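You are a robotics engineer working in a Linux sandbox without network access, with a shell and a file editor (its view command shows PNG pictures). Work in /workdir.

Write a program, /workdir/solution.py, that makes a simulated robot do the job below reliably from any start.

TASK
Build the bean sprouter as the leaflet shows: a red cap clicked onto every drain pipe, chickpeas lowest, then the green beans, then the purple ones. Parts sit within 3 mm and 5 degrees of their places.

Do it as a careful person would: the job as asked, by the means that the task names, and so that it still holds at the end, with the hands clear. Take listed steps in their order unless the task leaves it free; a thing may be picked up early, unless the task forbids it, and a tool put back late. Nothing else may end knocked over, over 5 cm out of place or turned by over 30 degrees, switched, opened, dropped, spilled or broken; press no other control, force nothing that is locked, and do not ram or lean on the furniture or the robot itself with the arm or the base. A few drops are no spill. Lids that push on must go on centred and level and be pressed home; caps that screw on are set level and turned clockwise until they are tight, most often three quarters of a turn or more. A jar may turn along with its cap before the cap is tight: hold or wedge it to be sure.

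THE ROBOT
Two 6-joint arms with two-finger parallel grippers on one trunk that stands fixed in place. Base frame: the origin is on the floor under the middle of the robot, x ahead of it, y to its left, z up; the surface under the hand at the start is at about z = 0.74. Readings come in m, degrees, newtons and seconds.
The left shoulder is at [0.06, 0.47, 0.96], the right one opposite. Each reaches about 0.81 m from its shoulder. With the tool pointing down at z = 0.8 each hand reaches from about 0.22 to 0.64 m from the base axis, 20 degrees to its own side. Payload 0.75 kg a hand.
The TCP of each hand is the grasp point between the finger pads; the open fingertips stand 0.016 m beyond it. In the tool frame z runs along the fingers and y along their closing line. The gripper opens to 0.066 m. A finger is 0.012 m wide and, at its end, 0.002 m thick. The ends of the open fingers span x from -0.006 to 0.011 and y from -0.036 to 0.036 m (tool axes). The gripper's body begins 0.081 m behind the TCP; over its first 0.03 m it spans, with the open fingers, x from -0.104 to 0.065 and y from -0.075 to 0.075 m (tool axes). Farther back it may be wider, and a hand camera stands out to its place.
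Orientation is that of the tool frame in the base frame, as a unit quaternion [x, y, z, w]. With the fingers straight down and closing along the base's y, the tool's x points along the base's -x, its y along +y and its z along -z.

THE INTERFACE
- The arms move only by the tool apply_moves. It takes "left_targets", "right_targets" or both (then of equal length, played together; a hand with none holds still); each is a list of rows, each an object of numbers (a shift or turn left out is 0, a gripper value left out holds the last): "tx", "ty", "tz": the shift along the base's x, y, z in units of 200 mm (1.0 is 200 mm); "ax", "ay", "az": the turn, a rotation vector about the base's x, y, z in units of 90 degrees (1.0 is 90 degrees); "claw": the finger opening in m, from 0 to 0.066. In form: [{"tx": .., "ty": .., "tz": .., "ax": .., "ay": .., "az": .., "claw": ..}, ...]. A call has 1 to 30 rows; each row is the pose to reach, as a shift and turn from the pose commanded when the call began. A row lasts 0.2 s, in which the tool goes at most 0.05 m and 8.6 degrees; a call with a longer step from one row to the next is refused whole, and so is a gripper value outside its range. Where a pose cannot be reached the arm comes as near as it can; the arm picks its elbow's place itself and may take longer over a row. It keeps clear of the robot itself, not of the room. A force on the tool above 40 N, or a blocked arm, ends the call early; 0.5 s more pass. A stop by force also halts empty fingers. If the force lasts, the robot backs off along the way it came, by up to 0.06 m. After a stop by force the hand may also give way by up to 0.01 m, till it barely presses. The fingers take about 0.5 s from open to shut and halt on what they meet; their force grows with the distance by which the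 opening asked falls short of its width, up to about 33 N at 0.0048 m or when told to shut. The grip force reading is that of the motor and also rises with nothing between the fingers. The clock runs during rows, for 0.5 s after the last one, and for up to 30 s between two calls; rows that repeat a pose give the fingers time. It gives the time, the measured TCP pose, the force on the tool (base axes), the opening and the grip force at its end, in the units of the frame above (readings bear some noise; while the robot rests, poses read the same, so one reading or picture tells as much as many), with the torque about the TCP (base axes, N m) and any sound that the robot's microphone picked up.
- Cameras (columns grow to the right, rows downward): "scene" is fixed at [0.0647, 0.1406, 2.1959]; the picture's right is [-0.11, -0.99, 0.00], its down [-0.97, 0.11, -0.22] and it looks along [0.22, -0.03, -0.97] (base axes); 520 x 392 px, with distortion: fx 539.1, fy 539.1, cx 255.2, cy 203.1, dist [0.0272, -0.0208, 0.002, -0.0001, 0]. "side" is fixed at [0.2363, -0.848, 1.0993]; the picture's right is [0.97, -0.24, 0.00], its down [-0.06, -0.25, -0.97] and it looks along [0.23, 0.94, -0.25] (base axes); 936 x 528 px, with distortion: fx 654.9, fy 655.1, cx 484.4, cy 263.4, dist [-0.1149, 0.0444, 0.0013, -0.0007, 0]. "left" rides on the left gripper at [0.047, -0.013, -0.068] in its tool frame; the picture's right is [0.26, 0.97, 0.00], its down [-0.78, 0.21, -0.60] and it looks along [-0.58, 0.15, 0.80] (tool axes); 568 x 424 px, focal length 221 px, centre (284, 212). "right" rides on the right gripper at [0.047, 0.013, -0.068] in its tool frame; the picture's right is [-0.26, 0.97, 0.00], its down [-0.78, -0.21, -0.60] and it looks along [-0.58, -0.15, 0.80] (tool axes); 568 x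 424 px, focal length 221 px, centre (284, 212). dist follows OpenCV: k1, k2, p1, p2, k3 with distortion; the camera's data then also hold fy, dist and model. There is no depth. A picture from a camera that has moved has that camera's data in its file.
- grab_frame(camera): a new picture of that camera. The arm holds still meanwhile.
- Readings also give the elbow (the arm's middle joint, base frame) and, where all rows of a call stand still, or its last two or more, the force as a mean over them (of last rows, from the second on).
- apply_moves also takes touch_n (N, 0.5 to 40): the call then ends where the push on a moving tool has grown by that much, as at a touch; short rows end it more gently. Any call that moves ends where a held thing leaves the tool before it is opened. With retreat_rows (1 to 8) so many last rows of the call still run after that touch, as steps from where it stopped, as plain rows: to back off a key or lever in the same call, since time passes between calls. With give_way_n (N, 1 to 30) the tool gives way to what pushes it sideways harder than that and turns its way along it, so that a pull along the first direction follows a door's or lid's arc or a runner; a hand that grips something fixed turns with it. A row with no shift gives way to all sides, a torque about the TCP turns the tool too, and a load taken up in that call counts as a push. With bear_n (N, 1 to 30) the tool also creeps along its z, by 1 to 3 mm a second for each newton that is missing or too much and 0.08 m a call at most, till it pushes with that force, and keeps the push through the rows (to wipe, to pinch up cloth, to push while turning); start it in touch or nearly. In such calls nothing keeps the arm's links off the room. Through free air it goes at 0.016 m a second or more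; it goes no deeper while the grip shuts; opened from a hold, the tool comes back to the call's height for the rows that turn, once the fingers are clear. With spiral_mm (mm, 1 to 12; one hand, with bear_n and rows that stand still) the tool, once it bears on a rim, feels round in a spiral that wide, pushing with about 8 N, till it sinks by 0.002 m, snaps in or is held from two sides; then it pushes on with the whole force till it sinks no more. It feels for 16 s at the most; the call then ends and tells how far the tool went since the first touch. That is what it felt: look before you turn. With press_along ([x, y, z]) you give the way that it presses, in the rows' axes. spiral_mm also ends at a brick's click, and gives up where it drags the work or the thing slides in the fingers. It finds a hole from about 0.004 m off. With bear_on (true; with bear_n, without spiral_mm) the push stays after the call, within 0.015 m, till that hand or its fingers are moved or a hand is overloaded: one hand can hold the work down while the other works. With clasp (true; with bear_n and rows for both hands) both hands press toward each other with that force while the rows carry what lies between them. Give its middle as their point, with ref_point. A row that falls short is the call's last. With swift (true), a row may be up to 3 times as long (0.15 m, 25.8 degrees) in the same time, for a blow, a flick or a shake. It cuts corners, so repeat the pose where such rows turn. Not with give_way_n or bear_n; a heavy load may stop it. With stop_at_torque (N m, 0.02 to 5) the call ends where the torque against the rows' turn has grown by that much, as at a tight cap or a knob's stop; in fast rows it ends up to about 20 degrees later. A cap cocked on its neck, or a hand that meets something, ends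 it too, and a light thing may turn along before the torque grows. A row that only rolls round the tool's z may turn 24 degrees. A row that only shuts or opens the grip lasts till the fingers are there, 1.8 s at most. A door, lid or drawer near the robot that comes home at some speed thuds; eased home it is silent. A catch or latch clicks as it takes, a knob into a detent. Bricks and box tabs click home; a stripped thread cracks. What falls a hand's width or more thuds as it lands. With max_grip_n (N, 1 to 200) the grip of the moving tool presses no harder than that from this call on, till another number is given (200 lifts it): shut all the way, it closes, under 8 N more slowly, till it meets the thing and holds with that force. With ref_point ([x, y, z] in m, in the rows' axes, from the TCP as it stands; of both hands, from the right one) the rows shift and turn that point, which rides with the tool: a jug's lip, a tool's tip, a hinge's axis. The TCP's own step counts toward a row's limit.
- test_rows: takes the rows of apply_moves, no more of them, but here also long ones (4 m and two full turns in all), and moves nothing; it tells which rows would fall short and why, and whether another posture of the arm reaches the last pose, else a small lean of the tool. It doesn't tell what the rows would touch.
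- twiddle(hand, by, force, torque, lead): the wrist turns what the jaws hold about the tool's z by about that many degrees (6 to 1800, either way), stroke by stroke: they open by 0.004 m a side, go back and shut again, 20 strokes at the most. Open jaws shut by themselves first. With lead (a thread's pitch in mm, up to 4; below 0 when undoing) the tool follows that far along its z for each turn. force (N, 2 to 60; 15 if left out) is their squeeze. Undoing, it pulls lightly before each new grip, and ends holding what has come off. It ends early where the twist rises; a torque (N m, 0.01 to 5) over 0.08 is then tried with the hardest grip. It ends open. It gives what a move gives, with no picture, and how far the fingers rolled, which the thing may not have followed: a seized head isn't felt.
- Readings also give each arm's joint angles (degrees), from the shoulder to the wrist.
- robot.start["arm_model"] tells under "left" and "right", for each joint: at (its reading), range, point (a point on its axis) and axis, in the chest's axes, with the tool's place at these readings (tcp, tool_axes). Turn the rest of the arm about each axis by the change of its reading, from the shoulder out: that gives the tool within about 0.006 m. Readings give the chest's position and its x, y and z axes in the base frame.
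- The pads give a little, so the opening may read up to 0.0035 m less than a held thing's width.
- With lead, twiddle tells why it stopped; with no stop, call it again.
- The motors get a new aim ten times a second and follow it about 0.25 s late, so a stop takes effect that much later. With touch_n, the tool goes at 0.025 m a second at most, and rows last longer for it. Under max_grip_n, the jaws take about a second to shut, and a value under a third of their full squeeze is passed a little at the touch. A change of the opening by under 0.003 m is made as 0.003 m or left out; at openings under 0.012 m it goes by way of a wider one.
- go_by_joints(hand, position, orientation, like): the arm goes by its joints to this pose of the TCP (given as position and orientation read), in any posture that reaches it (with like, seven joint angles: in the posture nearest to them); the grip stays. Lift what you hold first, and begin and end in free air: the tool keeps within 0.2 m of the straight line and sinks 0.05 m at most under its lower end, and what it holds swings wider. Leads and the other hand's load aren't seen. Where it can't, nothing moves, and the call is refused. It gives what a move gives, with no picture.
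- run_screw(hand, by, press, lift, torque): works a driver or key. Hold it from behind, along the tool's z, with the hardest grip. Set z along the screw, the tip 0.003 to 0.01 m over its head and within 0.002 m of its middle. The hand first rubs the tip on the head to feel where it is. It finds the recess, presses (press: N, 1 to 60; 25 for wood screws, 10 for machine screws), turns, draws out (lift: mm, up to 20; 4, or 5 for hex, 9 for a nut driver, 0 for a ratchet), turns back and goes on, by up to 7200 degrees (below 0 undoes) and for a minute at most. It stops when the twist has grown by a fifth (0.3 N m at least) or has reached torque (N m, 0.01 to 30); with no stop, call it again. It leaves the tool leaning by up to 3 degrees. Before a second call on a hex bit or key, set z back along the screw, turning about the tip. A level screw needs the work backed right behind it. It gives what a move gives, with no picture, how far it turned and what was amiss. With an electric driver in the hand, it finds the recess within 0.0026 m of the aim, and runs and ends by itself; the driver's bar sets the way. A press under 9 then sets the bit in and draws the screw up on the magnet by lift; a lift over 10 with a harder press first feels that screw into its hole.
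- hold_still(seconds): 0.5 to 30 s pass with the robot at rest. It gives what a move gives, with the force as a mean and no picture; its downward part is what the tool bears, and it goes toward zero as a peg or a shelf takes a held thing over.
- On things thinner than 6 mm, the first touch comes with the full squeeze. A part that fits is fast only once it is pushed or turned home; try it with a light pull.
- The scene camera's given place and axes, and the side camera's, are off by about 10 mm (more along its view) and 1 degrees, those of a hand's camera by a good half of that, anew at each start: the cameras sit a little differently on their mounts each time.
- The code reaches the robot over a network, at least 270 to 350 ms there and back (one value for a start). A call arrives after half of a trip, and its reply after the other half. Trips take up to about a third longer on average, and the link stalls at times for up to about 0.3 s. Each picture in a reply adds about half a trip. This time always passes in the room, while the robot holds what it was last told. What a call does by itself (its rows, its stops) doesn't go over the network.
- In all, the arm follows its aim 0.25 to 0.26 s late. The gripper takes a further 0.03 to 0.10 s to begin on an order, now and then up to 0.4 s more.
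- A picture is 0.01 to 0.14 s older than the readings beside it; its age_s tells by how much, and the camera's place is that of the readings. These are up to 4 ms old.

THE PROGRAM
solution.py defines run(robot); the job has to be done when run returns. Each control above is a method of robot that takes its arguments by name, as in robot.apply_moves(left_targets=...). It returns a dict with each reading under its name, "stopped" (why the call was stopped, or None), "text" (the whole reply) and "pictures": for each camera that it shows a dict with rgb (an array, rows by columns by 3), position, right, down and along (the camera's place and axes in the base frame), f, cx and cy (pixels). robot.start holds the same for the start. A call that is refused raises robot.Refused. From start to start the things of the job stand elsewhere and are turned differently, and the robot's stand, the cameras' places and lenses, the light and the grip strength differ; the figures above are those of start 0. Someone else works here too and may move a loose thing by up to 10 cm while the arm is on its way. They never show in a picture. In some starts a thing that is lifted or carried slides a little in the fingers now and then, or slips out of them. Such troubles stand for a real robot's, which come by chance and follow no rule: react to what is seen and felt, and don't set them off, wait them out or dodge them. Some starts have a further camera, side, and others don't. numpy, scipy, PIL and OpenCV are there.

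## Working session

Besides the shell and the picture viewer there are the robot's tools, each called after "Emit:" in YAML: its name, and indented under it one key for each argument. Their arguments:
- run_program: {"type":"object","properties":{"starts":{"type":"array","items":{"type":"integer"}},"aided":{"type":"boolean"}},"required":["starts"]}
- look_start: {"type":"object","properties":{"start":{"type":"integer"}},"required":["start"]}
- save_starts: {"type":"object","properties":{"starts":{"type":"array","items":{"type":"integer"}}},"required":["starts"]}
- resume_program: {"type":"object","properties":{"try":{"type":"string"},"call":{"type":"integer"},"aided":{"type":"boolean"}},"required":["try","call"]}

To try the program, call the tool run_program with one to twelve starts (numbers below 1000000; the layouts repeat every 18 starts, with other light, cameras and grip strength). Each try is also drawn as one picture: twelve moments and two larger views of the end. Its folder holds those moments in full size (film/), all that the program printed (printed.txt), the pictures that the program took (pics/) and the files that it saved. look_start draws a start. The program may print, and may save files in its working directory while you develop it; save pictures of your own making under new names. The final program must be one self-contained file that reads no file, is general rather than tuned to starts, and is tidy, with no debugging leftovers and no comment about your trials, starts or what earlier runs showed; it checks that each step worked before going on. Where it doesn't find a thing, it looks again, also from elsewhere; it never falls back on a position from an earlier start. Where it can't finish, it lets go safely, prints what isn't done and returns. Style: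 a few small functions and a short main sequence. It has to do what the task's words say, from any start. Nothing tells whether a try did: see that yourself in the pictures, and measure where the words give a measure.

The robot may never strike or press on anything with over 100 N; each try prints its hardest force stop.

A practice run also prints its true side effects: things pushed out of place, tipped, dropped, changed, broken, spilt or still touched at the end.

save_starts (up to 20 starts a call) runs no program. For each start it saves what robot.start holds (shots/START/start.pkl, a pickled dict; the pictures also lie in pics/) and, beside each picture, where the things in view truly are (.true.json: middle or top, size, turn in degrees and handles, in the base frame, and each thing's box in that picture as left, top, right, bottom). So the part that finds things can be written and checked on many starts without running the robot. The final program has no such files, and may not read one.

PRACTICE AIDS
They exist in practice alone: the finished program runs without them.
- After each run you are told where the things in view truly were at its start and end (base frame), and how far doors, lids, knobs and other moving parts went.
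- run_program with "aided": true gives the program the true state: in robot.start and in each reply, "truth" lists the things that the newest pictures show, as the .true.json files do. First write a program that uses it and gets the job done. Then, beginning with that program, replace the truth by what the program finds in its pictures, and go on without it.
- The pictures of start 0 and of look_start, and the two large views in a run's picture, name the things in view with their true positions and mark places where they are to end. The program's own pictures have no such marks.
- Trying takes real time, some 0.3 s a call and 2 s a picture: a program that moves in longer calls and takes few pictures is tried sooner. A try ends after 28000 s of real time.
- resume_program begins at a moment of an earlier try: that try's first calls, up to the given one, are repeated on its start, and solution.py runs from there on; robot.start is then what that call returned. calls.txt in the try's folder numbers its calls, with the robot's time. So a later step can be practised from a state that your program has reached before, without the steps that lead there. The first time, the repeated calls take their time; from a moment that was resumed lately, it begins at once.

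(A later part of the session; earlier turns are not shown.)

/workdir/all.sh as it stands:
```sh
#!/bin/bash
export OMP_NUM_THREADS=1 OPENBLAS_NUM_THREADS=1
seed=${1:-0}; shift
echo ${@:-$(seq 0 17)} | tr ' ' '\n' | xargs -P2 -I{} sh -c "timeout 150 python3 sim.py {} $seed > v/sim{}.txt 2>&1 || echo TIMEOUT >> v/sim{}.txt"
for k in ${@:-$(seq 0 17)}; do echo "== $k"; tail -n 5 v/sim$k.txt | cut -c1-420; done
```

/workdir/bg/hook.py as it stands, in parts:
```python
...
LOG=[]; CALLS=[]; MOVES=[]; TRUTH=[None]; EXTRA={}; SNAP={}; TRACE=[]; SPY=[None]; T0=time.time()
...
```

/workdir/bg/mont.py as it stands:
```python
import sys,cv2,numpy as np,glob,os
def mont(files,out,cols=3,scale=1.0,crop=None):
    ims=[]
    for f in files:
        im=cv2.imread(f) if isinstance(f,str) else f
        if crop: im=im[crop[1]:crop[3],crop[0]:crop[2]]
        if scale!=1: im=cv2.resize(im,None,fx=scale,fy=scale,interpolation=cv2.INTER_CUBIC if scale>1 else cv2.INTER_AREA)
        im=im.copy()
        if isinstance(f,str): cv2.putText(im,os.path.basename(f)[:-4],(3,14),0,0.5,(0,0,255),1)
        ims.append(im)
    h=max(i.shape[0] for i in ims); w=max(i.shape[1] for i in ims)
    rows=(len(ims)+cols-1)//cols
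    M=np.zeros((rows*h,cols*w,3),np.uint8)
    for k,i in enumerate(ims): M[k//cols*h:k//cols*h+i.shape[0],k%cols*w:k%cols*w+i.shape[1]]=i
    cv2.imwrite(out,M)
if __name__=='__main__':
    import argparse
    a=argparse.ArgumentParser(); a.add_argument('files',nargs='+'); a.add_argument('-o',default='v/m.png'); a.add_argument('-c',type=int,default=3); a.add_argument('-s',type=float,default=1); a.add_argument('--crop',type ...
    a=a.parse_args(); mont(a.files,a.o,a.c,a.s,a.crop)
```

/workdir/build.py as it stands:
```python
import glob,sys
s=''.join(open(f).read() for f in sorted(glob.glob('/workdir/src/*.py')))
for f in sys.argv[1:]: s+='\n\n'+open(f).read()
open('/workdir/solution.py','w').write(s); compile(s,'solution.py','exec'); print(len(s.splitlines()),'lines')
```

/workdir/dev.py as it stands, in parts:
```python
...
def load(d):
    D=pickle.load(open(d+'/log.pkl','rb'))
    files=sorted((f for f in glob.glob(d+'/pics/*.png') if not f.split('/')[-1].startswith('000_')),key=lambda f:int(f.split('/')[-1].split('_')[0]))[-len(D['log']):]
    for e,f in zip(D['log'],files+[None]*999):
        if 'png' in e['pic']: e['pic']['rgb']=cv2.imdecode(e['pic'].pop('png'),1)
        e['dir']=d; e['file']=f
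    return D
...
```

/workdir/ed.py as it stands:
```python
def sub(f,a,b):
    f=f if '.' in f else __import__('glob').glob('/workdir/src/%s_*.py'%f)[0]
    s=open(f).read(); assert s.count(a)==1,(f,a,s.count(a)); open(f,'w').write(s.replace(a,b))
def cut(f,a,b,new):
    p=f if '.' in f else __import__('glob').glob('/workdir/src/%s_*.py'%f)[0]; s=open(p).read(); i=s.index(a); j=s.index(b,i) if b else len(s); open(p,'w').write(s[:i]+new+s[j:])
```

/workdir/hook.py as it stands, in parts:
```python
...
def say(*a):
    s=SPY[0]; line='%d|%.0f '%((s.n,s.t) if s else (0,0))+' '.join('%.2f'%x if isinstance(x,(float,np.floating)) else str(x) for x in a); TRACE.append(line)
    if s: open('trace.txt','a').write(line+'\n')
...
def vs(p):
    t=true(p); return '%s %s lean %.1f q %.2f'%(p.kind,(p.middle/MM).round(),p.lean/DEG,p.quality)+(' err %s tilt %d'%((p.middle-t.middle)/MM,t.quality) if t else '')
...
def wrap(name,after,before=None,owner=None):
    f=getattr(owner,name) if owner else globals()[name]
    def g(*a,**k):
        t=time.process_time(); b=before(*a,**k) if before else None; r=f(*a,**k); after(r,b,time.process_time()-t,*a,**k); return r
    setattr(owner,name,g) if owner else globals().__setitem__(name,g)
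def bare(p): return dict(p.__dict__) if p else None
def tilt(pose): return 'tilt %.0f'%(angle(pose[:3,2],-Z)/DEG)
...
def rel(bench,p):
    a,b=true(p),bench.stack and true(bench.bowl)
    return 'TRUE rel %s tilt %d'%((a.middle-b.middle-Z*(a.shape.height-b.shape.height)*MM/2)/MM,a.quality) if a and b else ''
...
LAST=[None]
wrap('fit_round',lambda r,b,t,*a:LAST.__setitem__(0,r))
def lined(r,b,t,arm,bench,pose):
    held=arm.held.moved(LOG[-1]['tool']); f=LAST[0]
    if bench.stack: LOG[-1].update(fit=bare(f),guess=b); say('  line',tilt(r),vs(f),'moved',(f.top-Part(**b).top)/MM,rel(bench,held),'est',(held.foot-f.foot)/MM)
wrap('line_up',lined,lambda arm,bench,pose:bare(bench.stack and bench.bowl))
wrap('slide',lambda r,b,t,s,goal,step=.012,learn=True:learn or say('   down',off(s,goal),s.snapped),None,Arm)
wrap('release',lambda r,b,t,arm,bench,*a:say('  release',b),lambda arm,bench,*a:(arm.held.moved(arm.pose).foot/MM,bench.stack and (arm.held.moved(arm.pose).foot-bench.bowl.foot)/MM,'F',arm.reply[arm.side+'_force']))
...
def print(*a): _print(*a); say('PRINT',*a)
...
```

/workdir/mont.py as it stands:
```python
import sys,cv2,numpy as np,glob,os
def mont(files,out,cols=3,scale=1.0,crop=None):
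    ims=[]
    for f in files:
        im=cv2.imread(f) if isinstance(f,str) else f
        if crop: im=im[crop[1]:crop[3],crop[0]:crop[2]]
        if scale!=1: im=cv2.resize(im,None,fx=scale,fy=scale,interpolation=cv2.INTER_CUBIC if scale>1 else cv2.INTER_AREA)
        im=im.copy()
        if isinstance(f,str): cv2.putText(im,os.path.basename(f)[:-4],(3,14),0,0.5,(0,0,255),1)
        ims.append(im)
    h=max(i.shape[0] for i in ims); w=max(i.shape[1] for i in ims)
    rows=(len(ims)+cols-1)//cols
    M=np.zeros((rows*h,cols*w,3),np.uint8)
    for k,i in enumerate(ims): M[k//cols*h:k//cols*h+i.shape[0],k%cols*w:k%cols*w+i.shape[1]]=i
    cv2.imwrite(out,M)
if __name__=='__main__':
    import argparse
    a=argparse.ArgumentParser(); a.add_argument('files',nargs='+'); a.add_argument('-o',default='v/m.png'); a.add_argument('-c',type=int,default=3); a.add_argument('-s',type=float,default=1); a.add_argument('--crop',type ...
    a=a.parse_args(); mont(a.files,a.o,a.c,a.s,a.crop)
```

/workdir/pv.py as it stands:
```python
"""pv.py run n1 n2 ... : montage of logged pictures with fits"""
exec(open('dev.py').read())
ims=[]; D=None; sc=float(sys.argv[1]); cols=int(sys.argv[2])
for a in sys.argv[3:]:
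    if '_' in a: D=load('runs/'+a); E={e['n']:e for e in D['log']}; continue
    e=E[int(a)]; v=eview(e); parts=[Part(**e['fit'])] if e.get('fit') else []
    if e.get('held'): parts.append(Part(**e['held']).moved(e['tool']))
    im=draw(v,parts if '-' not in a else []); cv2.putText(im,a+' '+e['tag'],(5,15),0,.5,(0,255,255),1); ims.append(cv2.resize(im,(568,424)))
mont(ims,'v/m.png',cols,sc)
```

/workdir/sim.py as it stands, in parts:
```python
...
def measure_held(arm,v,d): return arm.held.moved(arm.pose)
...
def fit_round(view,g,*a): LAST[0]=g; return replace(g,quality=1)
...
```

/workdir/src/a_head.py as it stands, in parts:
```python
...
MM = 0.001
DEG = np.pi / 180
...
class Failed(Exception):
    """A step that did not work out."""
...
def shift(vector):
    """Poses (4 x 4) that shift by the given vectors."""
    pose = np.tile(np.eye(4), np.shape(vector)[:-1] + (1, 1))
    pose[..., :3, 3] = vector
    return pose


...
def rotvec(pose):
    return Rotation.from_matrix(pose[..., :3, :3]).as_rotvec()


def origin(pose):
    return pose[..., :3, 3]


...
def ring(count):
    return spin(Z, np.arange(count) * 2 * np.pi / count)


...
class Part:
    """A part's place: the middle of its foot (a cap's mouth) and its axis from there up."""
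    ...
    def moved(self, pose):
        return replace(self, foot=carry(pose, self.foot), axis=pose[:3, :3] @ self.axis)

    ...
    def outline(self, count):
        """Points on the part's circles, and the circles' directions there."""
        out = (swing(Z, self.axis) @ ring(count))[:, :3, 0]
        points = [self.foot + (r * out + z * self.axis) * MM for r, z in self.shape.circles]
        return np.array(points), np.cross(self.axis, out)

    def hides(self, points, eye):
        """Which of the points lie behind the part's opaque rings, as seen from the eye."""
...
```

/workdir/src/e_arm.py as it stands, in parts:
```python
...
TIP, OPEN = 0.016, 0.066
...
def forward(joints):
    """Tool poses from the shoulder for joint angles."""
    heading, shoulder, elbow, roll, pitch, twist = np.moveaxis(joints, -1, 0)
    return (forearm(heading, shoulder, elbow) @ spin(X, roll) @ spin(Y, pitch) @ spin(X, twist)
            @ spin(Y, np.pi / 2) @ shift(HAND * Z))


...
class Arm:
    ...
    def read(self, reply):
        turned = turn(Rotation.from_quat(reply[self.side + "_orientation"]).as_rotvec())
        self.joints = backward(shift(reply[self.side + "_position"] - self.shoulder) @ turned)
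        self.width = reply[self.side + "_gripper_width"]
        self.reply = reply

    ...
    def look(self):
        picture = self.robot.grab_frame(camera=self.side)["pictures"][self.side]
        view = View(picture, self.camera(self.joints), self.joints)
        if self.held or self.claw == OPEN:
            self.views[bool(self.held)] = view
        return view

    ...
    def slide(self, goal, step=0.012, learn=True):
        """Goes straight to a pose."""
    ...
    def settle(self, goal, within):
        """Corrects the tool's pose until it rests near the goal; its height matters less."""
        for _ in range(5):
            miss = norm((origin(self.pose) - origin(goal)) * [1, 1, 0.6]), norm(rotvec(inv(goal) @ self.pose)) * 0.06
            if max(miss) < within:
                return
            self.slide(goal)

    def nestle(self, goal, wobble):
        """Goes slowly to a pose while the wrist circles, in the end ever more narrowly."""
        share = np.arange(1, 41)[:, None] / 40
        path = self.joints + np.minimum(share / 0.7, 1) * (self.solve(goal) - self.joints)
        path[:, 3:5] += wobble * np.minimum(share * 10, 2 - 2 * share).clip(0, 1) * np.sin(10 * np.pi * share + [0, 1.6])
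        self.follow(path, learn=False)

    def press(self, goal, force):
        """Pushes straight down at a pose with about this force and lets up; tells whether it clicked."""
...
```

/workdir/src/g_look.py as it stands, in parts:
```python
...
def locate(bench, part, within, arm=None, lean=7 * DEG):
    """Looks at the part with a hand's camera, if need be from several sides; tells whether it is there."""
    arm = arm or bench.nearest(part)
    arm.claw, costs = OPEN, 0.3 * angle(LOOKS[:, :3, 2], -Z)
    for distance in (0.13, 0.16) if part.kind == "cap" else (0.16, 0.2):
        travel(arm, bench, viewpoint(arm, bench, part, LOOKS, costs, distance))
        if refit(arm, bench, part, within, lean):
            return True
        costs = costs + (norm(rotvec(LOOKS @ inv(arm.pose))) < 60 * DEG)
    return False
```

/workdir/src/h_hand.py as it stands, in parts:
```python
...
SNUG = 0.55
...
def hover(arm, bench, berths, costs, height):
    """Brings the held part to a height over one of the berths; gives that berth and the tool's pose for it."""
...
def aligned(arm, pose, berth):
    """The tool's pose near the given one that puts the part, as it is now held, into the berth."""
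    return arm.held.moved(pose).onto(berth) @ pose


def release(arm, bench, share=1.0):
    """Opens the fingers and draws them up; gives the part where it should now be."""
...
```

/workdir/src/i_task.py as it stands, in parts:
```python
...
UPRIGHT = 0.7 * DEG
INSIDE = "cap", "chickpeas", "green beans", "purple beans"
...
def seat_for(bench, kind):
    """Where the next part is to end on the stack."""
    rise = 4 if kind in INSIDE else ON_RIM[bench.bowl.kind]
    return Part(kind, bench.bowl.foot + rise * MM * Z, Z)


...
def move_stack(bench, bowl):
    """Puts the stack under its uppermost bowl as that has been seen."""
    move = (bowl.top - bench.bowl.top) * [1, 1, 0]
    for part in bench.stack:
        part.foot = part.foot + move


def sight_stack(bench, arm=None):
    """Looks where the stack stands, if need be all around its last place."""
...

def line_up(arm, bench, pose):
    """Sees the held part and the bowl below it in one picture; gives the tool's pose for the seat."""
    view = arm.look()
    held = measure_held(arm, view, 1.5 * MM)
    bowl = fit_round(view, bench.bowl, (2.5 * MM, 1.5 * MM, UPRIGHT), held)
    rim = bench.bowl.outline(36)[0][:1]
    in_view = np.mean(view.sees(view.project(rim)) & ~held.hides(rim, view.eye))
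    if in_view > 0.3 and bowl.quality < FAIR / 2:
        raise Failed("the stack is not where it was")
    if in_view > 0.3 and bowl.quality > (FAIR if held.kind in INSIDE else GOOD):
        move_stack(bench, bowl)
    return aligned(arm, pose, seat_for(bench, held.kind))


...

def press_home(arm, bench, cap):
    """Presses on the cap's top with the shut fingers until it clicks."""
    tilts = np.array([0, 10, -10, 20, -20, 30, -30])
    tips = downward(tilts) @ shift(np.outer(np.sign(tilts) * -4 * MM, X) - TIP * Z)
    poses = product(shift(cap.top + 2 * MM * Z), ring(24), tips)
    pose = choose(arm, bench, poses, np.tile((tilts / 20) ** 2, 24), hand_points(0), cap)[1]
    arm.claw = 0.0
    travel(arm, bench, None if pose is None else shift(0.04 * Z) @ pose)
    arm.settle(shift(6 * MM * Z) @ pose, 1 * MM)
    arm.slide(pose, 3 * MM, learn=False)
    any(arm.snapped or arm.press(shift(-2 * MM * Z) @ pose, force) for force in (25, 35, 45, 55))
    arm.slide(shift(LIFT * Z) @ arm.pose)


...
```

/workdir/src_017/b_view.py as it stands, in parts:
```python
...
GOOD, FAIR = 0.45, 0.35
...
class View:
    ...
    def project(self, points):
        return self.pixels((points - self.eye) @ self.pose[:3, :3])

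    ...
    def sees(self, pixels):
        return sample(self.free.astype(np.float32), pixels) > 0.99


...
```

```bash
cd /workdir && export OMP_NUM_THREADS=1 OPENBLAS_NUM_THREADS=1; cat > e2.py <<'E'
from ed import sub,cut
cut('i','def line_up(','def press_home(','''def line_up(arm, bench):
    """Sees the held part and the bowl below it in one picture; tells whether nothing is amiss with the bowl."""
    view = arm.look()
    held = measure_held(arm, view, 1.5 * MM)
    rim = bench.bowl.outline(36)[0][:1]
    if np.mean(view.sees(view.project(rim)) & ~held.hides(rim, view.eye)) < 0.4:
        return True
    bowl = fit_round(view, bench.bowl, (2.5 * MM, 1.5 * MM, UPRIGHT), held)
    if bowl.quality > GOOD:
        move_stack(bench, bowl)
    return bowl.quality > GOOD


def approach(arm, bench):
    """Holds the part over the stack, which is sighted anew if it does not show; gives the pose for the seat."""
    kind = arm.held.kind
    for sighted in (False, True):
        _, pose = hover(arm, bench, seat_for(bench, kind).frame @ ring(36), 0, (32 if kind in INSIDE else 42) * MM)
        if line_up(arm, bench) or sighted:
            return aligned(arm, pose, seat_for(bench, kind))
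        sight_stack(bench, arm)


def push_on(arm, bench):
    """Lowers the held cap until it slips over the pipe, then pushes until it clicks."""
    for _ in range(4):
        pose = approach(arm, bench)
        arm.slide(shift(19 * MM * Z) @ pose)
        arm.slide(shift(4 * MM * Z) @ pose, 3 * MM, learn=False)
        if origin(arm.pose)[2] < origin(pose)[2] + 9 * MM:
            return any(arm.snapped or arm.press(pose, force) for force in (12, 18, 22))
        arm.slide(shift(32 * MM * Z) @ pose)
    raise Failed("the cap does not go over the pipe")


def mount(arm, bench):
    """Lowers the held part into its seat and lets go."""
    if arm.held.kind == "cap":
        push_on(arm, bench)
    else:
        inside, pose = arm.held.kind in INSIDE, approach(arm, bench)
        arm.settle(shift((22 if inside else 10) * MM * Z) @ pose, 1.5 * MM)
        arm.nestle(shift(-1 * MM * Z) @ pose, (0.4 if inside else 0.9) * DEG)
    return release(arm, bench, SNUG)


''')
sub('g','''    arm.claw, costs = OPEN, 0.3 *''','''    arm.claw, costs = arm.claw if arm.held else OPEN, 0.3 *''')
cut('hook.py','def lined(',"wrap('slide'",'''def lined(r,b,t,arm,bench):
    held=arm.held.moved(LOG[-1]['tool']); f=LAST[0]
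    if f.kind!=bench.bowl.kind or abs(f.foot[2]-bench.bowl.foot[2])>.02: f=bench.bowl
    LOG[-1].update(fit=bare(f),guess=b); say('  line',tilt(arm.pose),r,vs(f),'moved',(f.top-Part(**b).top)/MM,rel(bench,held),'est',(held.foot-f.foot)/MM)
wrap('line_up',lined,lambda arm,bench:bare(bench.bowl))
''')
E
python3 e2.py && ./all.sh 0 4 && python3 build.py hook.py
```

```text
== 4
4 site [330.  45.] calls 406 time 1089 cpu 32 tie:l0/0.3 cap:NoneNone/7.0 cap:r10/1.4 cap:r28/1.5 cap:r10/0.7 chi:r10/1.0 tie:l0/0.2 cap:NoneNone/7.0 cap:r20/3.4 cap:r35/1.8 cap:r10/0.8 gre:r10/0.8 tie:l10/0.3 cap:l35/1.5 cap:l0/0.6 pur:r10/0.8 tan:l0/0.2 cap:l35/1.5 cap:l0/0.7 lid:r20/0.6
1562 lines
```

Emit:
run_program:
  starts: [55,56,58,59,63,64,65,68]
  aided: true

```text
start 55: the program ran to its end; ended at 1363 s after 566 calls; force stops 0; side effects: none; picture: runs/019_start55/film.png
truly, at the start (base frame, m): sprouter base middle [0.511, 0.06, 0.762], turned -89.0 degrees; sprouter tier middle [0.567, 0.473, 0.771], turned -85.0 degrees; chickpea sieve middle [0.545, -0.103, 0.766], turned -89.0 degrees; sprouter tier middle [0.557, 0.238, 0.774], turned -90.0 degrees; mung bean sieve middle [0.559, -0.277, 0.766], turned -100.0 degrees; sprouter tier middle [0.412, 0.382, 0.774], turned -90.0 degrees; adzuki bean sieve middle [0.43, -0.073, 0.766], turned -81.0 degrees; water tank middle [0.409, 0.217, 0.774], turned -107.0 degrees; sprouter lid middle [0.41, -0.211, 0.77], turned -166.0 degrees; siphon cap middle [0.297, 0.374, 0.761], turned 6.0 degrees; siphon cap middle [0.293, 0.303, 0.761], turned 35.0 degrees; siphon cap middle [0.283, -0.206, 0.761], turned -163.0 degrees; siphon cap middle [0.325, -0.352, 0.749], turned -140.0 degrees; light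 bamboo board middle [0.457, 0.31, 0.75], turned -90.0 degrees; dark bamboo board middle [0.445, -0.176, 0.75], turned -89.0 degrees
truly, at the end (base frame, m): sprouter base middle [0.327, 0.052, 0.762], turned -89.0 degrees; sprouter tier middle [0.326, 0.055, 0.877], turned -154.0 degrees; chickpea sieve middle [0.326, 0.055, 0.797], turned -57.0 degrees; sprouter tier middle [0.326, 0.053, 0.801], turned -122.0 degrees; mung bean sieve middle [0.325, 0.056, 0.835], turned -91.0 degrees; sprouter tier middle [0.325, 0.055, 0.839], turned -122.0 degrees; adzuki bean sieve middle [0.327, 0.056, 0.873], turned -92.0 degrees; water tank middle [0.326, 0.056, 0.915], turned -125.0 degrees; sprouter lid middle [0.326, 0.056, 0.949], turned 163.0 degrees; siphon cap middle [0.326, 0.055, 0.871], turned 42.0 degrees; siphon cap middle [0.326, 0.053, 0.795], turned 38.0 degrees; siphon cap middle [0.325, 0.055, 0.833], turned 2.0 degrees; siphon cap middle [0.326, 0.056, 0.909], turned 142.0 degrees
calls 566 pics 147 real 2946

start 56: the program ran to its end; ended at 1344 s after 559 calls; force stops 0; side effects: none; picture: runs/019_start56/film.png
truly, at the start (base frame, m): sprouter base middle [0.55, 0.061, 0.762], turned 10.0 degrees; sprouter tier middle [0.601, 0.455, 0.773], turned 36.0 degrees; chickpea sieve middle [0.542, -0.11, 0.766], turned -86.0 degrees; sprouter tier middle [0.554, 0.232, 0.774], turned -92.0 degrees; mung bean sieve middle [0.582, -0.258, 0.766], turned 31.0 degrees; sprouter tier middle [0.367, 0.446, 0.774], turned -13.0 degrees; adzuki bean sieve middle [0.382, -0.097, 0.766], turned 15.0 degrees; water tank middle [0.409, 0.237, 0.774], turned -92.0 degrees; sprouter lid middle [0.406, -0.263, 0.77], turned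 -86.0 degrees; siphon cap middle [0.301, 0.249, 0.761], turned 39.0 degrees; siphon cap middle [0.31, 0.321, 0.761], turned 102.0 degrees; siphon cap middle [0.303, -0.224, 0.761], turned -180.0 degrees; siphon cap middle [0.264, -0.314, 0.749], turned -178.0 degrees; dark bamboo board middle [0.446, -0.188, 0.75], turned -86.0 degrees; light bamboo board middle [0.456, 0.307, 0.75], turned -92.0 degrees
truly, at the end (base frame, m): sprouter base middle [0.322, 0.04, 0.762], turned 4.0 degrees; sprouter tier middle [0.324, 0.038, 0.839], turned -40.0 degrees; chickpea sieve middle [0.324, 0.04, 0.797], turned -52.0 degrees; sprouter tier middle [0.323, 0.038, 0.801], turned -50.0 degrees; mung bean sieve middle [0.325, 0.038, 0.835], turned 70.0 degrees; sprouter tier middle [0.325, 0.039, 0.877], turned -42.0 degrees; adzuki bean sieve middle [0.325, 0.04, 0.873], turned 20.0 degrees; water tank middle [0.326, 0.039, 0.915], turned -101.0 degrees; sprouter lid middle [0.326, 0.039, 0.949], turned 11.0 degrees; siphon cap middle [0.323, 0.038, 0.795], turned 89.0 degrees; siphon cap middle [0.324, 0.038, 0.833], turned 49.0 degrees; siphon cap middle [0.325, 0.039, 0.871], turned 92.0 degrees; siphon cap middle [0.326, 0.039, 0.909], turned -169.0 degrees
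tier: the left arm was stopped: stopped in row 5 (left hand): the held thing left the tool; the commanded pose is now the measured one
calls 559 pics 154 real 2627

start 58: the program ran to its end; ended at 1220 s after 471 calls; force stops 0; side effects: none; picture: runs/019_start58/film.png
truly, at the start (base frame, m): sprouter base middle [0.571, 0.056, 0.762], turned -172.0 degrees; sprouter tier middle [0.589, 0.476, 0.77], turned 139.0 degrees; chickpea sieve middle [0.551, -0.127, 0.766], turned 18.0 degrees; sprouter tier middle [0.557, 0.238, 0.774], turned -90.0 degrees; mung bean sieve middle [0.586, -0.276, 0.766], turned -64.0 degrees; sprouter tier middle [0.412, 0.382, 0.774], turned -90.0 degrees; adzuki bean sieve middle [0.395, -0.081, 0.766], turned -163.0 degrees; water tank middle [0.401, 0.252, 0.774], turned 88.0 degrees; sprouter lid middle [0.412, -0.252, 0.77], turned -90.0 degrees; siphon cap middle [0.543, 0.366, 0.761], turned -12.0 degrees; siphon cap middle [0.31, 0.309, 0.761], turned 28.0 degrees; siphon cap middle [0.332, -0.336, 0.749], turned -6.0 degrees; siphon cap middle [0.476, -0.34, 0.749], turned -106.0 degrees; light bamboo board middle [0.457, 0.31, 0.75], turned -90.0 degrees; dark bamboo board middle [0.457, -0.18, 0.75], turned -90.0 degrees
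truly, at the end (base frame, m): sprouter base middle [0.329, 0.043, 0.762], turned -175.0 degrees; sprouter tier middle [0.33, 0.042, 0.877], turned 64.0 degrees; chickpea sieve middle [0.33, 0.045, 0.797], turned 57.0 degrees; sprouter tier middle [0.329, 0.044, 0.801], turned -127.0 degrees; mung bean sieve middle [0.33, 0.044, 0.835], turned -22.0 degrees; sprouter tier middle [0.329, 0.043, 0.839], turned -122.0 degrees; adzuki bean sieve middle [0.33, 0.043, 0.873], turned -169.0 degrees; water tank middle [0.33, 0.043, 0.915], turned 82.0 degrees; sprouter lid middle [0.33, 0.043, 0.949], turned -119.0 degrees; siphon cap middle [0.329, 0.043, 0.833], turned 137.0 degrees; siphon cap middle [0.329, 0.044, 0.795], turned 78.0 degrees; siphon cap middle [0.33, 0.043, 0.909], turned -92.0 degrees; siphon cap middle [0.33, 0.042, 0.871], turned -100.0 degrees
calls 471 pics 129 real 2416

start 59: the program ran to its end; ended at 1371 s after 563 calls; force stops 0; side effects: none; picture: runs/019_start59/film.png
truly, at the start (base frame, m): sprouter base middle [0.529, -0.141, 0.762], turned -90.0 degrees; sprouter tier middle [0.536, 0.249, 0.773], turned -107.0 degrees; chickpea sieve middle [0.523, -0.278, 0.766], turned -176.0 degrees; sprouter tier middle [0.54, 0.025, 0.774], turned -91.0 degrees; mung bean sieve middle [0.611, -0.471, 0.766], turned 114.0 degrees; sprouter tier middle [0.397, 0.171, 0.774], turned -91.0 degrees; adzuki bean sieve middle [0.412, -0.308, 0.766], turned -90.0 degrees; water tank middle [0.395, 0.027, 0.774], turned -91.0 degrees; sprouter lid middle [0.412, -0.452, 0.77], turned -90.0 degrees; siphon cap middle [0.391, 0.272, 0.749], turned 61.0 degrees; siphon cap middle [0.306, 0.257, 0.749], turned 74.0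 degrees; siphon cap middle [0.547, -0.36, 0.761], turned -12.0 degrees; siphon cap middle [0.298, -0.354, 0.761], turned -177.0 degrees; light bamboo board middle [0.441, 0.099, 0.75], turned -91.0 degrees; dark bamboo board middle [0.457, -0.38, 0.75], turned -90.0 degrees
truly, at the end (base frame, m): sprouter base middle [0.328, -0.121, 0.762], turned -92.0 degrees; sprouter tier middle [0.329, -0.119, 0.839], turned 169.0 degrees; chickpea sieve middle [0.33, -0.121, 0.797], turned -140.0 degrees; sprouter tier middle [0.328, -0.12, 0.801], turned -82.0 degrees; mung bean sieve middle [0.33, -0.119, 0.835], turned 163.0 degrees; sprouter tier middle [0.33, -0.119, 0.877], turned -43.0 degrees; adzuki bean sieve middle [0.331, -0.118, 0.873], turned -54.0 degrees; water tank middle [0.329, -0.119, 0.915], turned -114.0 degrees; sprouter lid middle [0.33, -0.118, 0.949], turned -41.0 degrees; siphon cap middle [0.33, -0.119, 0.871], turned -29.0 degrees; siphon cap middle [0.329, -0.119, 0.909], turned 85.0 degrees; siphon cap middle [0.328, -0.12, 0.795], turned -43.0 degrees; siphon cap middle [0.329, -0.119, 0.833], turned -45.0 degrees
cap: no way to take the cap
calls 563 pics 155 real 2761

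start 63: the program ran to its end; ended at 1150 s after 473 calls; force stops 0; side effects: none; picture: runs/019_start63/film.png
truly, at the start (base frame, m): sprouter base middle [0.544, -0.023, 0.762], turned 93.0 degrees; sprouter tier middle [0.531, 0.281, 0.774], turned -90.0 degrees; chickpea sieve middle [0.548, -0.25, 0.766], turned 128.0 degrees; sprouter tier middle [0.531, 0.137, 0.774], turned -90.0 degrees; mung bean sieve middle [0.549, -0.406, 0.766], turned 178.0 degrees; sprouter tier middle [0.372, 0.339, 0.774], turned 19.0 degrees; adzuki bean sieve middle [0.403, -0.221, 0.766], turned -85.0 degrees; water tank middle [0.386, 0.137, 0.774], turned -90.0 degrees; sprouter lid middle [0.415, -0.365, 0.77], turned -85.0 degrees; siphon cap middle [0.296, 0.23, 0.761], turned -105.0 degrees; siphon cap middle [0.45, 0.229, 0.761], turned 83.0 degrees; siphon cap middle [0.3, -0.29, 0.761], turned -38.0 degrees; siphon cap middle [0.291, -0.196, 0.761], turned -137.0 degrees; light bamboo board middle [0.431, 0.209, 0.75], turned -90.0 degrees; dark bamboo board middle [0.453, -0.289, 0.75], turned -85.0 degrees
truly, at the end (base frame, m): sprouter base middle [0.313, -0.021, 0.762], turned 102.0 degrees; sprouter tier middle [0.315, -0.021, 0.839], turned -134.0 degrees; chickpea sieve middle [0.313, -0.02, 0.797], turned 169.0 degrees; sprouter tier middle [0.313, -0.022, 0.801], turned -115.0 degrees; mung bean sieve middle [0.315, -0.02, 0.835], turned -137.0 degrees; sprouter tier middle [0.316, -0.021, 0.877], turned 22.0 degrees; adzuki bean sieve middle [0.317, -0.02, 0.873], turned -64.0 degrees; water tank middle [0.315, -0.022, 0.915], turned -94.0 degrees; sprouter lid middle [0.315, -0.021, 0.949], turned -33.0 degrees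; siphon cap middle [0.315, -0.022, 0.909], turned -47.0 degrees; siphon cap middle [0.315, -0.021, 0.833], turned 29.0 degrees; siphon cap middle [0.316, -0.021, 0.871], turned -21.0 degrees; siphon cap middle [0.313, -0.022, 0.795], turned -44.0 degrees
calls 473 pics 129 real 2258

start 64: the program ran to its end; ended at 1209 s after 500 calls; force stops 0; side effects: none; picture: runs/019_start64/film.png
truly, at the start (base frame, m): sprouter base middle [0.612, -0.085, 0.762], turned 67.0 degrees; sprouter tier middle [0.644, 0.263, 0.774], turned -107.0 degrees; chickpea sieve middle [0.593, -0.256, 0.766], turned -84.0 degrees; sprouter tier middle [0.607, 0.088, 0.774], turned -90.0 degrees; mung bean sieve middle [0.635, -0.437, 0.766], turned -18.0 degrees; sprouter tier middle [0.474, 0.3, 0.774], turned 26.0 degrees; adzuki bean sieve middle [0.459, -0.277, 0.766], turned -73.0 degrees; water tank middle [0.466, 0.122, 0.774], turned -94.0 degrees; sprouter lid middle [0.49, -0.455, 0.77], turned 92.0 degrees; siphon cap middle [0.344, 0.33, 0.749], turned 86.0 degrees; siphon cap middle [0.372, 0.062, 0.761], turned 129.0 degrees; siphon cap middle [0.32, -0.292, 0.752], turned 170.0 degrees; siphon cap middle [0.362, -0.41, 0.764], turned -90.0 degrees; light bamboo board middle [0.507, 0.16, 0.75], turned -90.0 degrees; dark bamboo board middle [0.507, -0.33, 0.75], turned -90.0 degrees
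truly, at the end (base frame, m): sprouter base middle [0.387, -0.069, 0.762], turned 58.0 degrees; sprouter tier middle [0.386, -0.067, 0.839], turned -139.0 degrees; chickpea sieve middle [0.387, -0.067, 0.797], turned -58.0 degrees; sprouter tier middle [0.387, -0.068, 0.801], turned -52.0 degrees; mung bean sieve middle [0.386, -0.067, 0.835], turned 32.0 degrees; sprouter tier middle [0.387, -0.067, 0.877], turned 39.0 degrees; adzuki bean sieve middle [0.388, -0.066, 0.873], turned -52.0 degrees; water tank middle [0.388, -0.066, 0.915], turned -64.0 degrees; sprouter lid middle [0.387, -0.067, 0.949], turned 151.0 degrees; siphon cap middle [0.388, -0.066, 0.909], turned 11.0 degrees; siphon cap middle [0.387, -0.068, 0.795], turned 145.0 degrees; siphon cap middle [0.386, -0.067, 0.833], turned -14.0 degrees; siphon cap middle [0.387, -0.067, 0.871], turned -54.0 degrees
calls 500 pics 135 real 2445

start 65: the program ran to its end; ended at 1168 s after 470 calls; force stops 0; side effects: none; picture: runs/019_start65/film.png
truly, at the start (base frame, m): sprouter base middle [0.489, 0.065, 0.762], turned -92.0 degrees; sprouter tier middle [0.557, 0.382, 0.774], turned -90.0 degrees; chickpea sieve middle [0.558, -0.075, 0.766], turned -17.0 degrees; sprouter tier middle [0.547, 0.217, 0.774], turned 93.0 degrees; mung bean sieve middle [0.581, -0.273, 0.766], turned 139.0 degrees; sprouter tier middle [0.412, 0.382, 0.774], turned -90.0 degrees; adzuki bean sieve middle [0.412, -0.108, 0.766], turned -90.0 degrees; water tank middle [0.412, 0.238, 0.774], turned -90.0 degrees; sprouter lid middle [0.412, -0.252, 0.77], turned -90.0 degrees; siphon cap middle [0.568, 0.471, 0.749], turned 165.0 degrees; siphon cap middle [0.304, 0.305, 0.761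], turned -177.0 degrees; siphon cap middle [0.312, -0.1, 0.764], turned -90.0 degrees; siphon cap middle [0.345, -0.343, 0.749], turned 169.0 degrees; light bamboo board middle [0.457, 0.31, 0.75], turned -90.0 degrees; dark bamboo board middle [0.457, -0.18, 0.75], turned -90.0 degrees
truly, at the end (base frame, m): sprouter base middle [0.332, 0.047, 0.762], turned -89.0 degrees; sprouter tier middle [0.331, 0.048, 0.801], turned -152.0 degrees; chickpea sieve middle [0.332, 0.049, 0.797], turned 4.0 degrees; sprouter tier middle [0.331, 0.047, 0.877], turned 54.0 degrees; mung bean sieve middle [0.331, 0.048, 0.835], turned -159.0 degrees; sprouter tier middle [0.331, 0.047, 0.839], turned -88.0 degrees; adzuki bean sieve middle [0.33, 0.049, 0.873], turned -82.0 degrees; water tank middle [0.331, 0.048, 0.915], turned -91.0 degrees; sprouter lid middle [0.33, 0.047, 0.949], turned 5.0 degrees; siphon cap middle [0.331, 0.047, 0.871], turned -174.0 degrees; siphon cap middle [0.331, 0.047, 0.833], turned 84.0 degrees; siphon cap middle [0.331, 0.048, 0.795], turned -111.0 degrees; siphon cap middle [0.331, 0.048, 0.909], turned 91.0 degrees
calls 470 pics 129 real 2295

start 68: the program ran to its end; ended at 1432 s after 595 calls; force stops 0; side effects: none; picture: runs/019_start68/film.png
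truly, at the start (base frame, m): sprouter base middle [0.536, -0.029, 0.762], turned 165.0 degrees; sprouter tier middle [0.557, 0.282, 0.774], turned -90.0 degrees; chickpea sieve middle [0.548, -0.205, 0.766], turned -88.0 degrees; sprouter tier middle [0.557, 0.138, 0.774], turned -90.0 degrees; mung bean sieve middle [0.587, -0.401, 0.766], turned 24.0 degrees; sprouter tier middle [0.412, 0.282, 0.774], turned -90.0 degrees; adzuki bean sieve middle [0.403, -0.211, 0.766], turned -88.0 degrees; water tank middle [0.412, 0.138, 0.774], turned -90.0 degrees; sprouter lid middle [0.408, -0.376, 0.77], turned -7.0 degrees; siphon cap middle [0.524, 0.374, 0.749], turned -87.0 degrees; siphon cap middle [0.311, 0.112, 0.761], turned 180.0 degrees; siphon cap middle [0.262, -0.351, 0.749], turned 179.0 degrees; siphon cap middle [0.267, -0.264, 0.752], turned 156.0 degrees; light bamboo board middle [0.457, 0.21, 0.75], turned -90.0 degrees; dark bamboo board middle [0.451, -0.281, 0.75], turned -88.0 degrees
truly, at the end (base frame, m): sprouter base middle [0.335, -0.009, 0.762], turned 157.0 degrees; sprouter tier middle [0.334, -0.007, 0.839], turned -92.0 degrees; chickpea sieve middle [0.333, -0.008, 0.797], turned -47.0 degrees; sprouter tier middle [0.334, -0.008, 0.801], turned -110.0 degrees; mung bean sieve middle [0.333, -0.007, 0.835], turned 70.0 degrees; sprouter tier middle [0.335, -0.008, 0.877], turned -89.0 degrees; adzuki bean sieve middle [0.335, -0.007, 0.873], turned -69.0 degrees; water tank middle [0.335, -0.009, 0.915], turned -85.0 degrees; sprouter lid middle [0.408, -0.376, 0.77], turned -7.0 degrees; siphon cap middle [0.335, -0.008, 0.871], turned 153.0 degrees; siphon cap middle [0.322, 0.111, 0.761], turned 90.0 degrees; siphon cap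 middle [0.334, -0.007, 0.833], turned 8.0 degrees; siphon cap middle [0.334, -0.008, 0.795], turned 63.0 degrees
cap: the fingers do not get down to the cap
cap: the fingers do not get down to the cap
cap: the fingers do not get down to the cap
cap: the fingers do not get down to the cap
cap: the fingers do not get down to the cap
cap: the fingers do not get down to the cap
cap: the fingers do not get down to the cap
cap: the fingers do not get down to the cap
cap: the fingers do not get down to the cap
Stopped, as the cap could not be put in. Not done: cap, lid.
calls 595 pics 167 real 2587
```

```bash
cd /workdir; grep -n -e PRINT -e STEP runs/019_start68/trace.txt | cut -c1-90 | paste - - ; cat tr.sh
```

```text
27:58|159 STEP base	39:77|205 STEP tier
58:103|265 STEP cap	63:113|294 PRINT cap: the fingers do not get down to the cap
111:182|452 STEP chickpeas	130:207|510 STEP tier
149:231|569 STEP cap	154:241|598 PRINT cap: the fingers do not get down to the cap
201:307|748 STEP green beans	220:334|812 STEP tier
239:362|876 STEP cap	244:372|904 PRINT cap: the fingers do not get down to the cap
280:428|1033 STEP purple beans	299:452|1088 STEP tank
317:479|1148 STEP cap	322:489|1175 PRINT cap: the fingers do not get down to the cap
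332:509|1224 PRINT cap: the fingers do not get down to the cap	342:529|1272 PRINT cap: the fingers do not get down to the cap
352:550|1323 PRINT cap: the fingers do not get down to the cap	362:570|1370 PRINT cap: the fingers do not get down to the cap
372:590|1419 PRINT cap: the fingers do not get down to the cap	374:592|1424 PRINT Stopped, as the cap could not be put in. Not done: cap, lid.
375:595|1432 PRINT calls 595 pics 167 real 2587	
#!/bin/bash
# tr.sh run_start from to
awk -F'|' -v a=${2:-0} -v b=${3:-99999} '$1+0>=a && $1+0<=b' runs/$1/trace.txt | grep -v -e ' sight ' -e 'adjust cpu' | sed -E 's/ cpu [0-9.]+//; s/ +/ /g; s/\[ /[/g; s/ \]/]/g; s/-0\. /0 /g; s/([0-9])\. /\1 /g; s/([0-9])\.\]/\1]/g; s/^([0-9]+)\|[0-9]+/\1/; s/array//g' | cut -c1-${4:-170}
```

```bash
cd /workdir && export OMP_NUM_THREADS=1 OPENBLAS_NUM_THREADS=1; ./tr.sh 019_start68 103 115; ./tr.sh 019_start68 479 530; python3 - <<'E'
exec(open('dev.py').read())
D=load('runs/019_start68')
for m in D['moves']:
    if 111<=m['n']<=113 or 487<=m['n']<=489: 
        P=forward(m['path'][-1]); Q=forward(m['q']); print(m['n'],m['path'][-1]/DEG,'miss',(origin(Q)-origin(P))/MM,'F',m['force'],'z axis',P[:3,2]*100,'y',P[:3,1]*100)
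e=[e for e in D['log'] if e['n']<489][-1]; print(e['n'],[t for t in e['truth'] if 'cap' in t['name'] or 'board' in t['name']]); print(e['fit'])
E
python3 pv.py 1 2 019_start68 109 485
```

```text
103 refit left True tier [328 -9 802] lean 1.6 q 0.61 err [-6.6 1.2 1.1] tilt 0 moved [1.8 2.5 0.6] TRUE rel [0 -2 39.5] tilt 0
103 DONE tier real 423
103 STEP cap
108 refit left True cap [302 115 761] lean 89.8 q 0.99 err [-9.2 -0.7 -0.3] tilt 89 moved [9.9 -2.3 8.6] 
108 plan cap 3.54 left tilt 35
111 refit left True cap [303 115 761] lean 90.0 q 0.97 err [-7.5 -1.1 0.5] tilt 89 moved [1.6 -0.6 0.9] 
112 settle 0 [0.4 -0.9 -0.1] [-0.4 0 0]
113 PRINT cap: the fingers do not get down to the cap
114 grip 43.00 42.90
479 refit left True tank [328 -8 916] lean 0.3 q 0.79 err [-6.2 -1.4 0.9] tilt 0 moved [1.4 -1.6 0.3] TRUE rel [0 0 38] tilt 0
479 DONE tank real 2146
479 STEP cap
484 refit left True cap [308 111 761] lean 90.0 q 0.84 err [-9.4 -0.2 0] tilt 89 moved [10.6 -1.5 9] 
484 plan cap 4.06 left tilt 42
486 refit left True cap [309 110 761] lean 90.0 q 0.92 err [-8.3 -1.1 0.4] tilt 89 moved [1.1 -1.3 0.3] 
488 settle 1 [1.2 -1.5 0.8] [0.1 -0.3 0]
489 PRINT cap: the fingers do not get down to the cap
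490 grip 42.60 42.10
496 refit right False cap [326 -7 909] lean 0.0 q 0.00 err [-7.5 0.3 38] tilt 0 moved [0 0 0] TRUE rel [0 0 -34] tilt 0
498 refit right False cap [326 -7 909] lean 0.0 q 0.00 err [-7.5 0.3 38] tilt 0 moved [0 0 0] TRUE rel [0 0 -34] tilt 0
500 refit right True tank [327 -5 915] lean 0.4 q 0.79 err [-6.9 1.8 0] tilt 0 moved [0.5 1.3 0] TRUE rel [0 0 0] tilt 0
500 stack moved [0.8 1.5 0]
505 refit left True cap [309 110 761] lean 90.0 q 0.87 err [-9.6 -0.3 0] tilt 89 moved [10.3 -1 9] 
505 plan cap 4.31 left tilt 42
507 refit left True cap [311 108 762] lean 90.0 q 0.92 err [-8.2 -1.8 0.5] tilt 89 moved [1.4 -1.9 0.5] 
508 settle 0 [-0.6 -0.3 1.2] [-0.3 0.2 0.2]
509 PRINT cap: the fingers do not get down to the cap
510 grip 42.70 42.60
516 refit right False cap [327 -5 909] lean 0.0 q 0.00 err [-6.8 1.9 38] tilt 0 moved [0 0 0] TRUE rel [0 0 -34] tilt 0
518 refit right False cap [327 -5 909] lean 0.0 q 0.00 err [-6.8 1.9 38] tilt 0 moved [0 0 0] TRUE rel [0 0 -34] tilt 0
520 refit right True tank [327 -5 915] lean 0.4 q 0.78 err [-6.9 1.8 -0] tilt 0 moved [-0.3 -0.2 -0] TRUE rel [0 0 0] tilt 0
520 stack moved [-0.1 0 0]
525 refit left True cap [311 108 761] lean 90.0 q 0.85 err [-9 0.4 0] tilt 89 moved [10 -0.6 9] 
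525 plan cap 4.47 left tilt 42
527 refit left True cap [312 107 761] lean 90.0 q 0.92 err [-7.7 -1.1 0.4] tilt 89 moved [1.2 -1.8 0.4] 
528 settle 0 [-0.9 -0.2 0.7] [0 0.1 0.3]
529 PRINT cap: the fingers do not get down to the cap
530 grip 42.10 41.80
112 [ -69.7   28.2  115.7   59.1   37.1 -115.4] miss [ 0.4 -0.9 -0.1] F [0.0, 0.9, -0.1] z axis [ 56.1  -2.6 -82.7] y [ 5.5 99.8  0.6]
113 [ -69.7   31.4  115.5   62.5   35.8 -119.7] miss [ 1.8 -2.5  8.5] F [-4.7, 5.9, 15.8] z axis [ 56.2  -2.4 -82.7] y [ 5.4 99.9  0.7]
487 [ -72.1   30.8  115.3   68.5   41.5 -126.2] miss [0.7 2.2 1.9] F [-1.0, 1.4, 0.6] z axis [ 65.3  -1.6 -75.7] y [ 4.1 99.9  1.5]
488 [ -72.1   30.8  115.3   68.5   41.5 -126.2] miss [ 1.2 -1.5  0.8] F [0.8, -0.7, -1.0] z axis [ 65.3  -1.6 -75.7] y [ 4.1 99.9  1.5]
489 [ -72.1   34.1  114.8   71.5   40.6 -130.2] miss [ 1.1 -2.5 10.1] F [-4.9, 4.7, 11.3] z axis [ 65.4  -1.4 -75.7] y [ 4.  99.9  1.6]
486 [{'name': 'siphon cap', 'centre': [0.334, -0.007, 0.871], 'size': [0.018, 0.018, 0.024], 'yaw': 153.0, 'tilt': 0, 'foot_top_z': [0.859, 0.883]}, {'name': 'siphon cap', 'centre': [0.317, 0.111, 0.761], 'size': [0.018, 0.018, 0.024], 'yaw': 88.0, 'tilt': 89, 'foot_top_z': [0.748, 0.773]}, {'name': 'siphon cap', 'centre': [0.333, -0.007, 0.833], 'size': [0.018, 0.018, 0.024], 'yaw': 8.0, 'tilt': 0, 'foot_top_z': [0.821, 0.845]}, {'name': 'siphon cap', 'centre': [0.334, -0.008, 0.795], 'size': [0.018, 0.018, 0.024], 'yaw': 63.0, 'tilt': 0, 'foot_top_z': [0.783, 0.807]}, {'name': 'light bamboo board', 'centre': [0.461, 0.207, 0.75], 'size': [0.29, 0.335, 0.02], 'yaw': -89.0, 'tilt': 0, 'foot_top_z': [0.74, 0.76]}, {'name': 'dark bamboo board', 'centre': [0.451, -0.281, 0.75], 'size': [0.29, 0.335, 0.02], 'yaw': -88.0, 'tilt': 0, 'foot_top_z': [0.74, 0.76]}]
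{'kind': 'cap', 'foot': array([0.3, 0.1, 0.8]), 'axis': array([-1.,  0., -0.]), 'quality': np.float64(0.9203890052082483), 'capped': False}Traceback (most recent call last):
  File "/workdir/pv.py", line 6, in <module>
    e=E[int(a)]; v=eview(e); parts=[Part(**e['fit'])] if e.get('fit') else []
      ~^^^^^^^^
KeyError: 109
```

```bash
cd /workdir && export OMP_NUM_THREADS=1 OPENBLAS_NUM_THREADS=1; python3 - <<'E'
exec(open('dev.py').read())
D=load('runs/019_start68'); print([e['n'] for e in D['log'] if 103<e['n']<115 or 479<e['n']<490])
b=pickle.loads(D['snap'][479]); print([(origin(x)/MM,rotvec(x)/DEG) for x in b['boards']]); print([(p['kind'],p['foot']/MM) for p in b['loose']])
E
python3 pv.py 1.3 2 019_start68 108 111
```

```text
[106, 108, 111, 482, 484, 486]
[(array([450., 210.,   0.]), array([0., 0., 0.])), (array([ 442.3, -281.1,    0. ]), array([0. , 0. , 1.5]))]
[('lid', array([ 400. , -377.5,  752. ])), ('cap', array([309.2, 112.4, 752. ]))]
```

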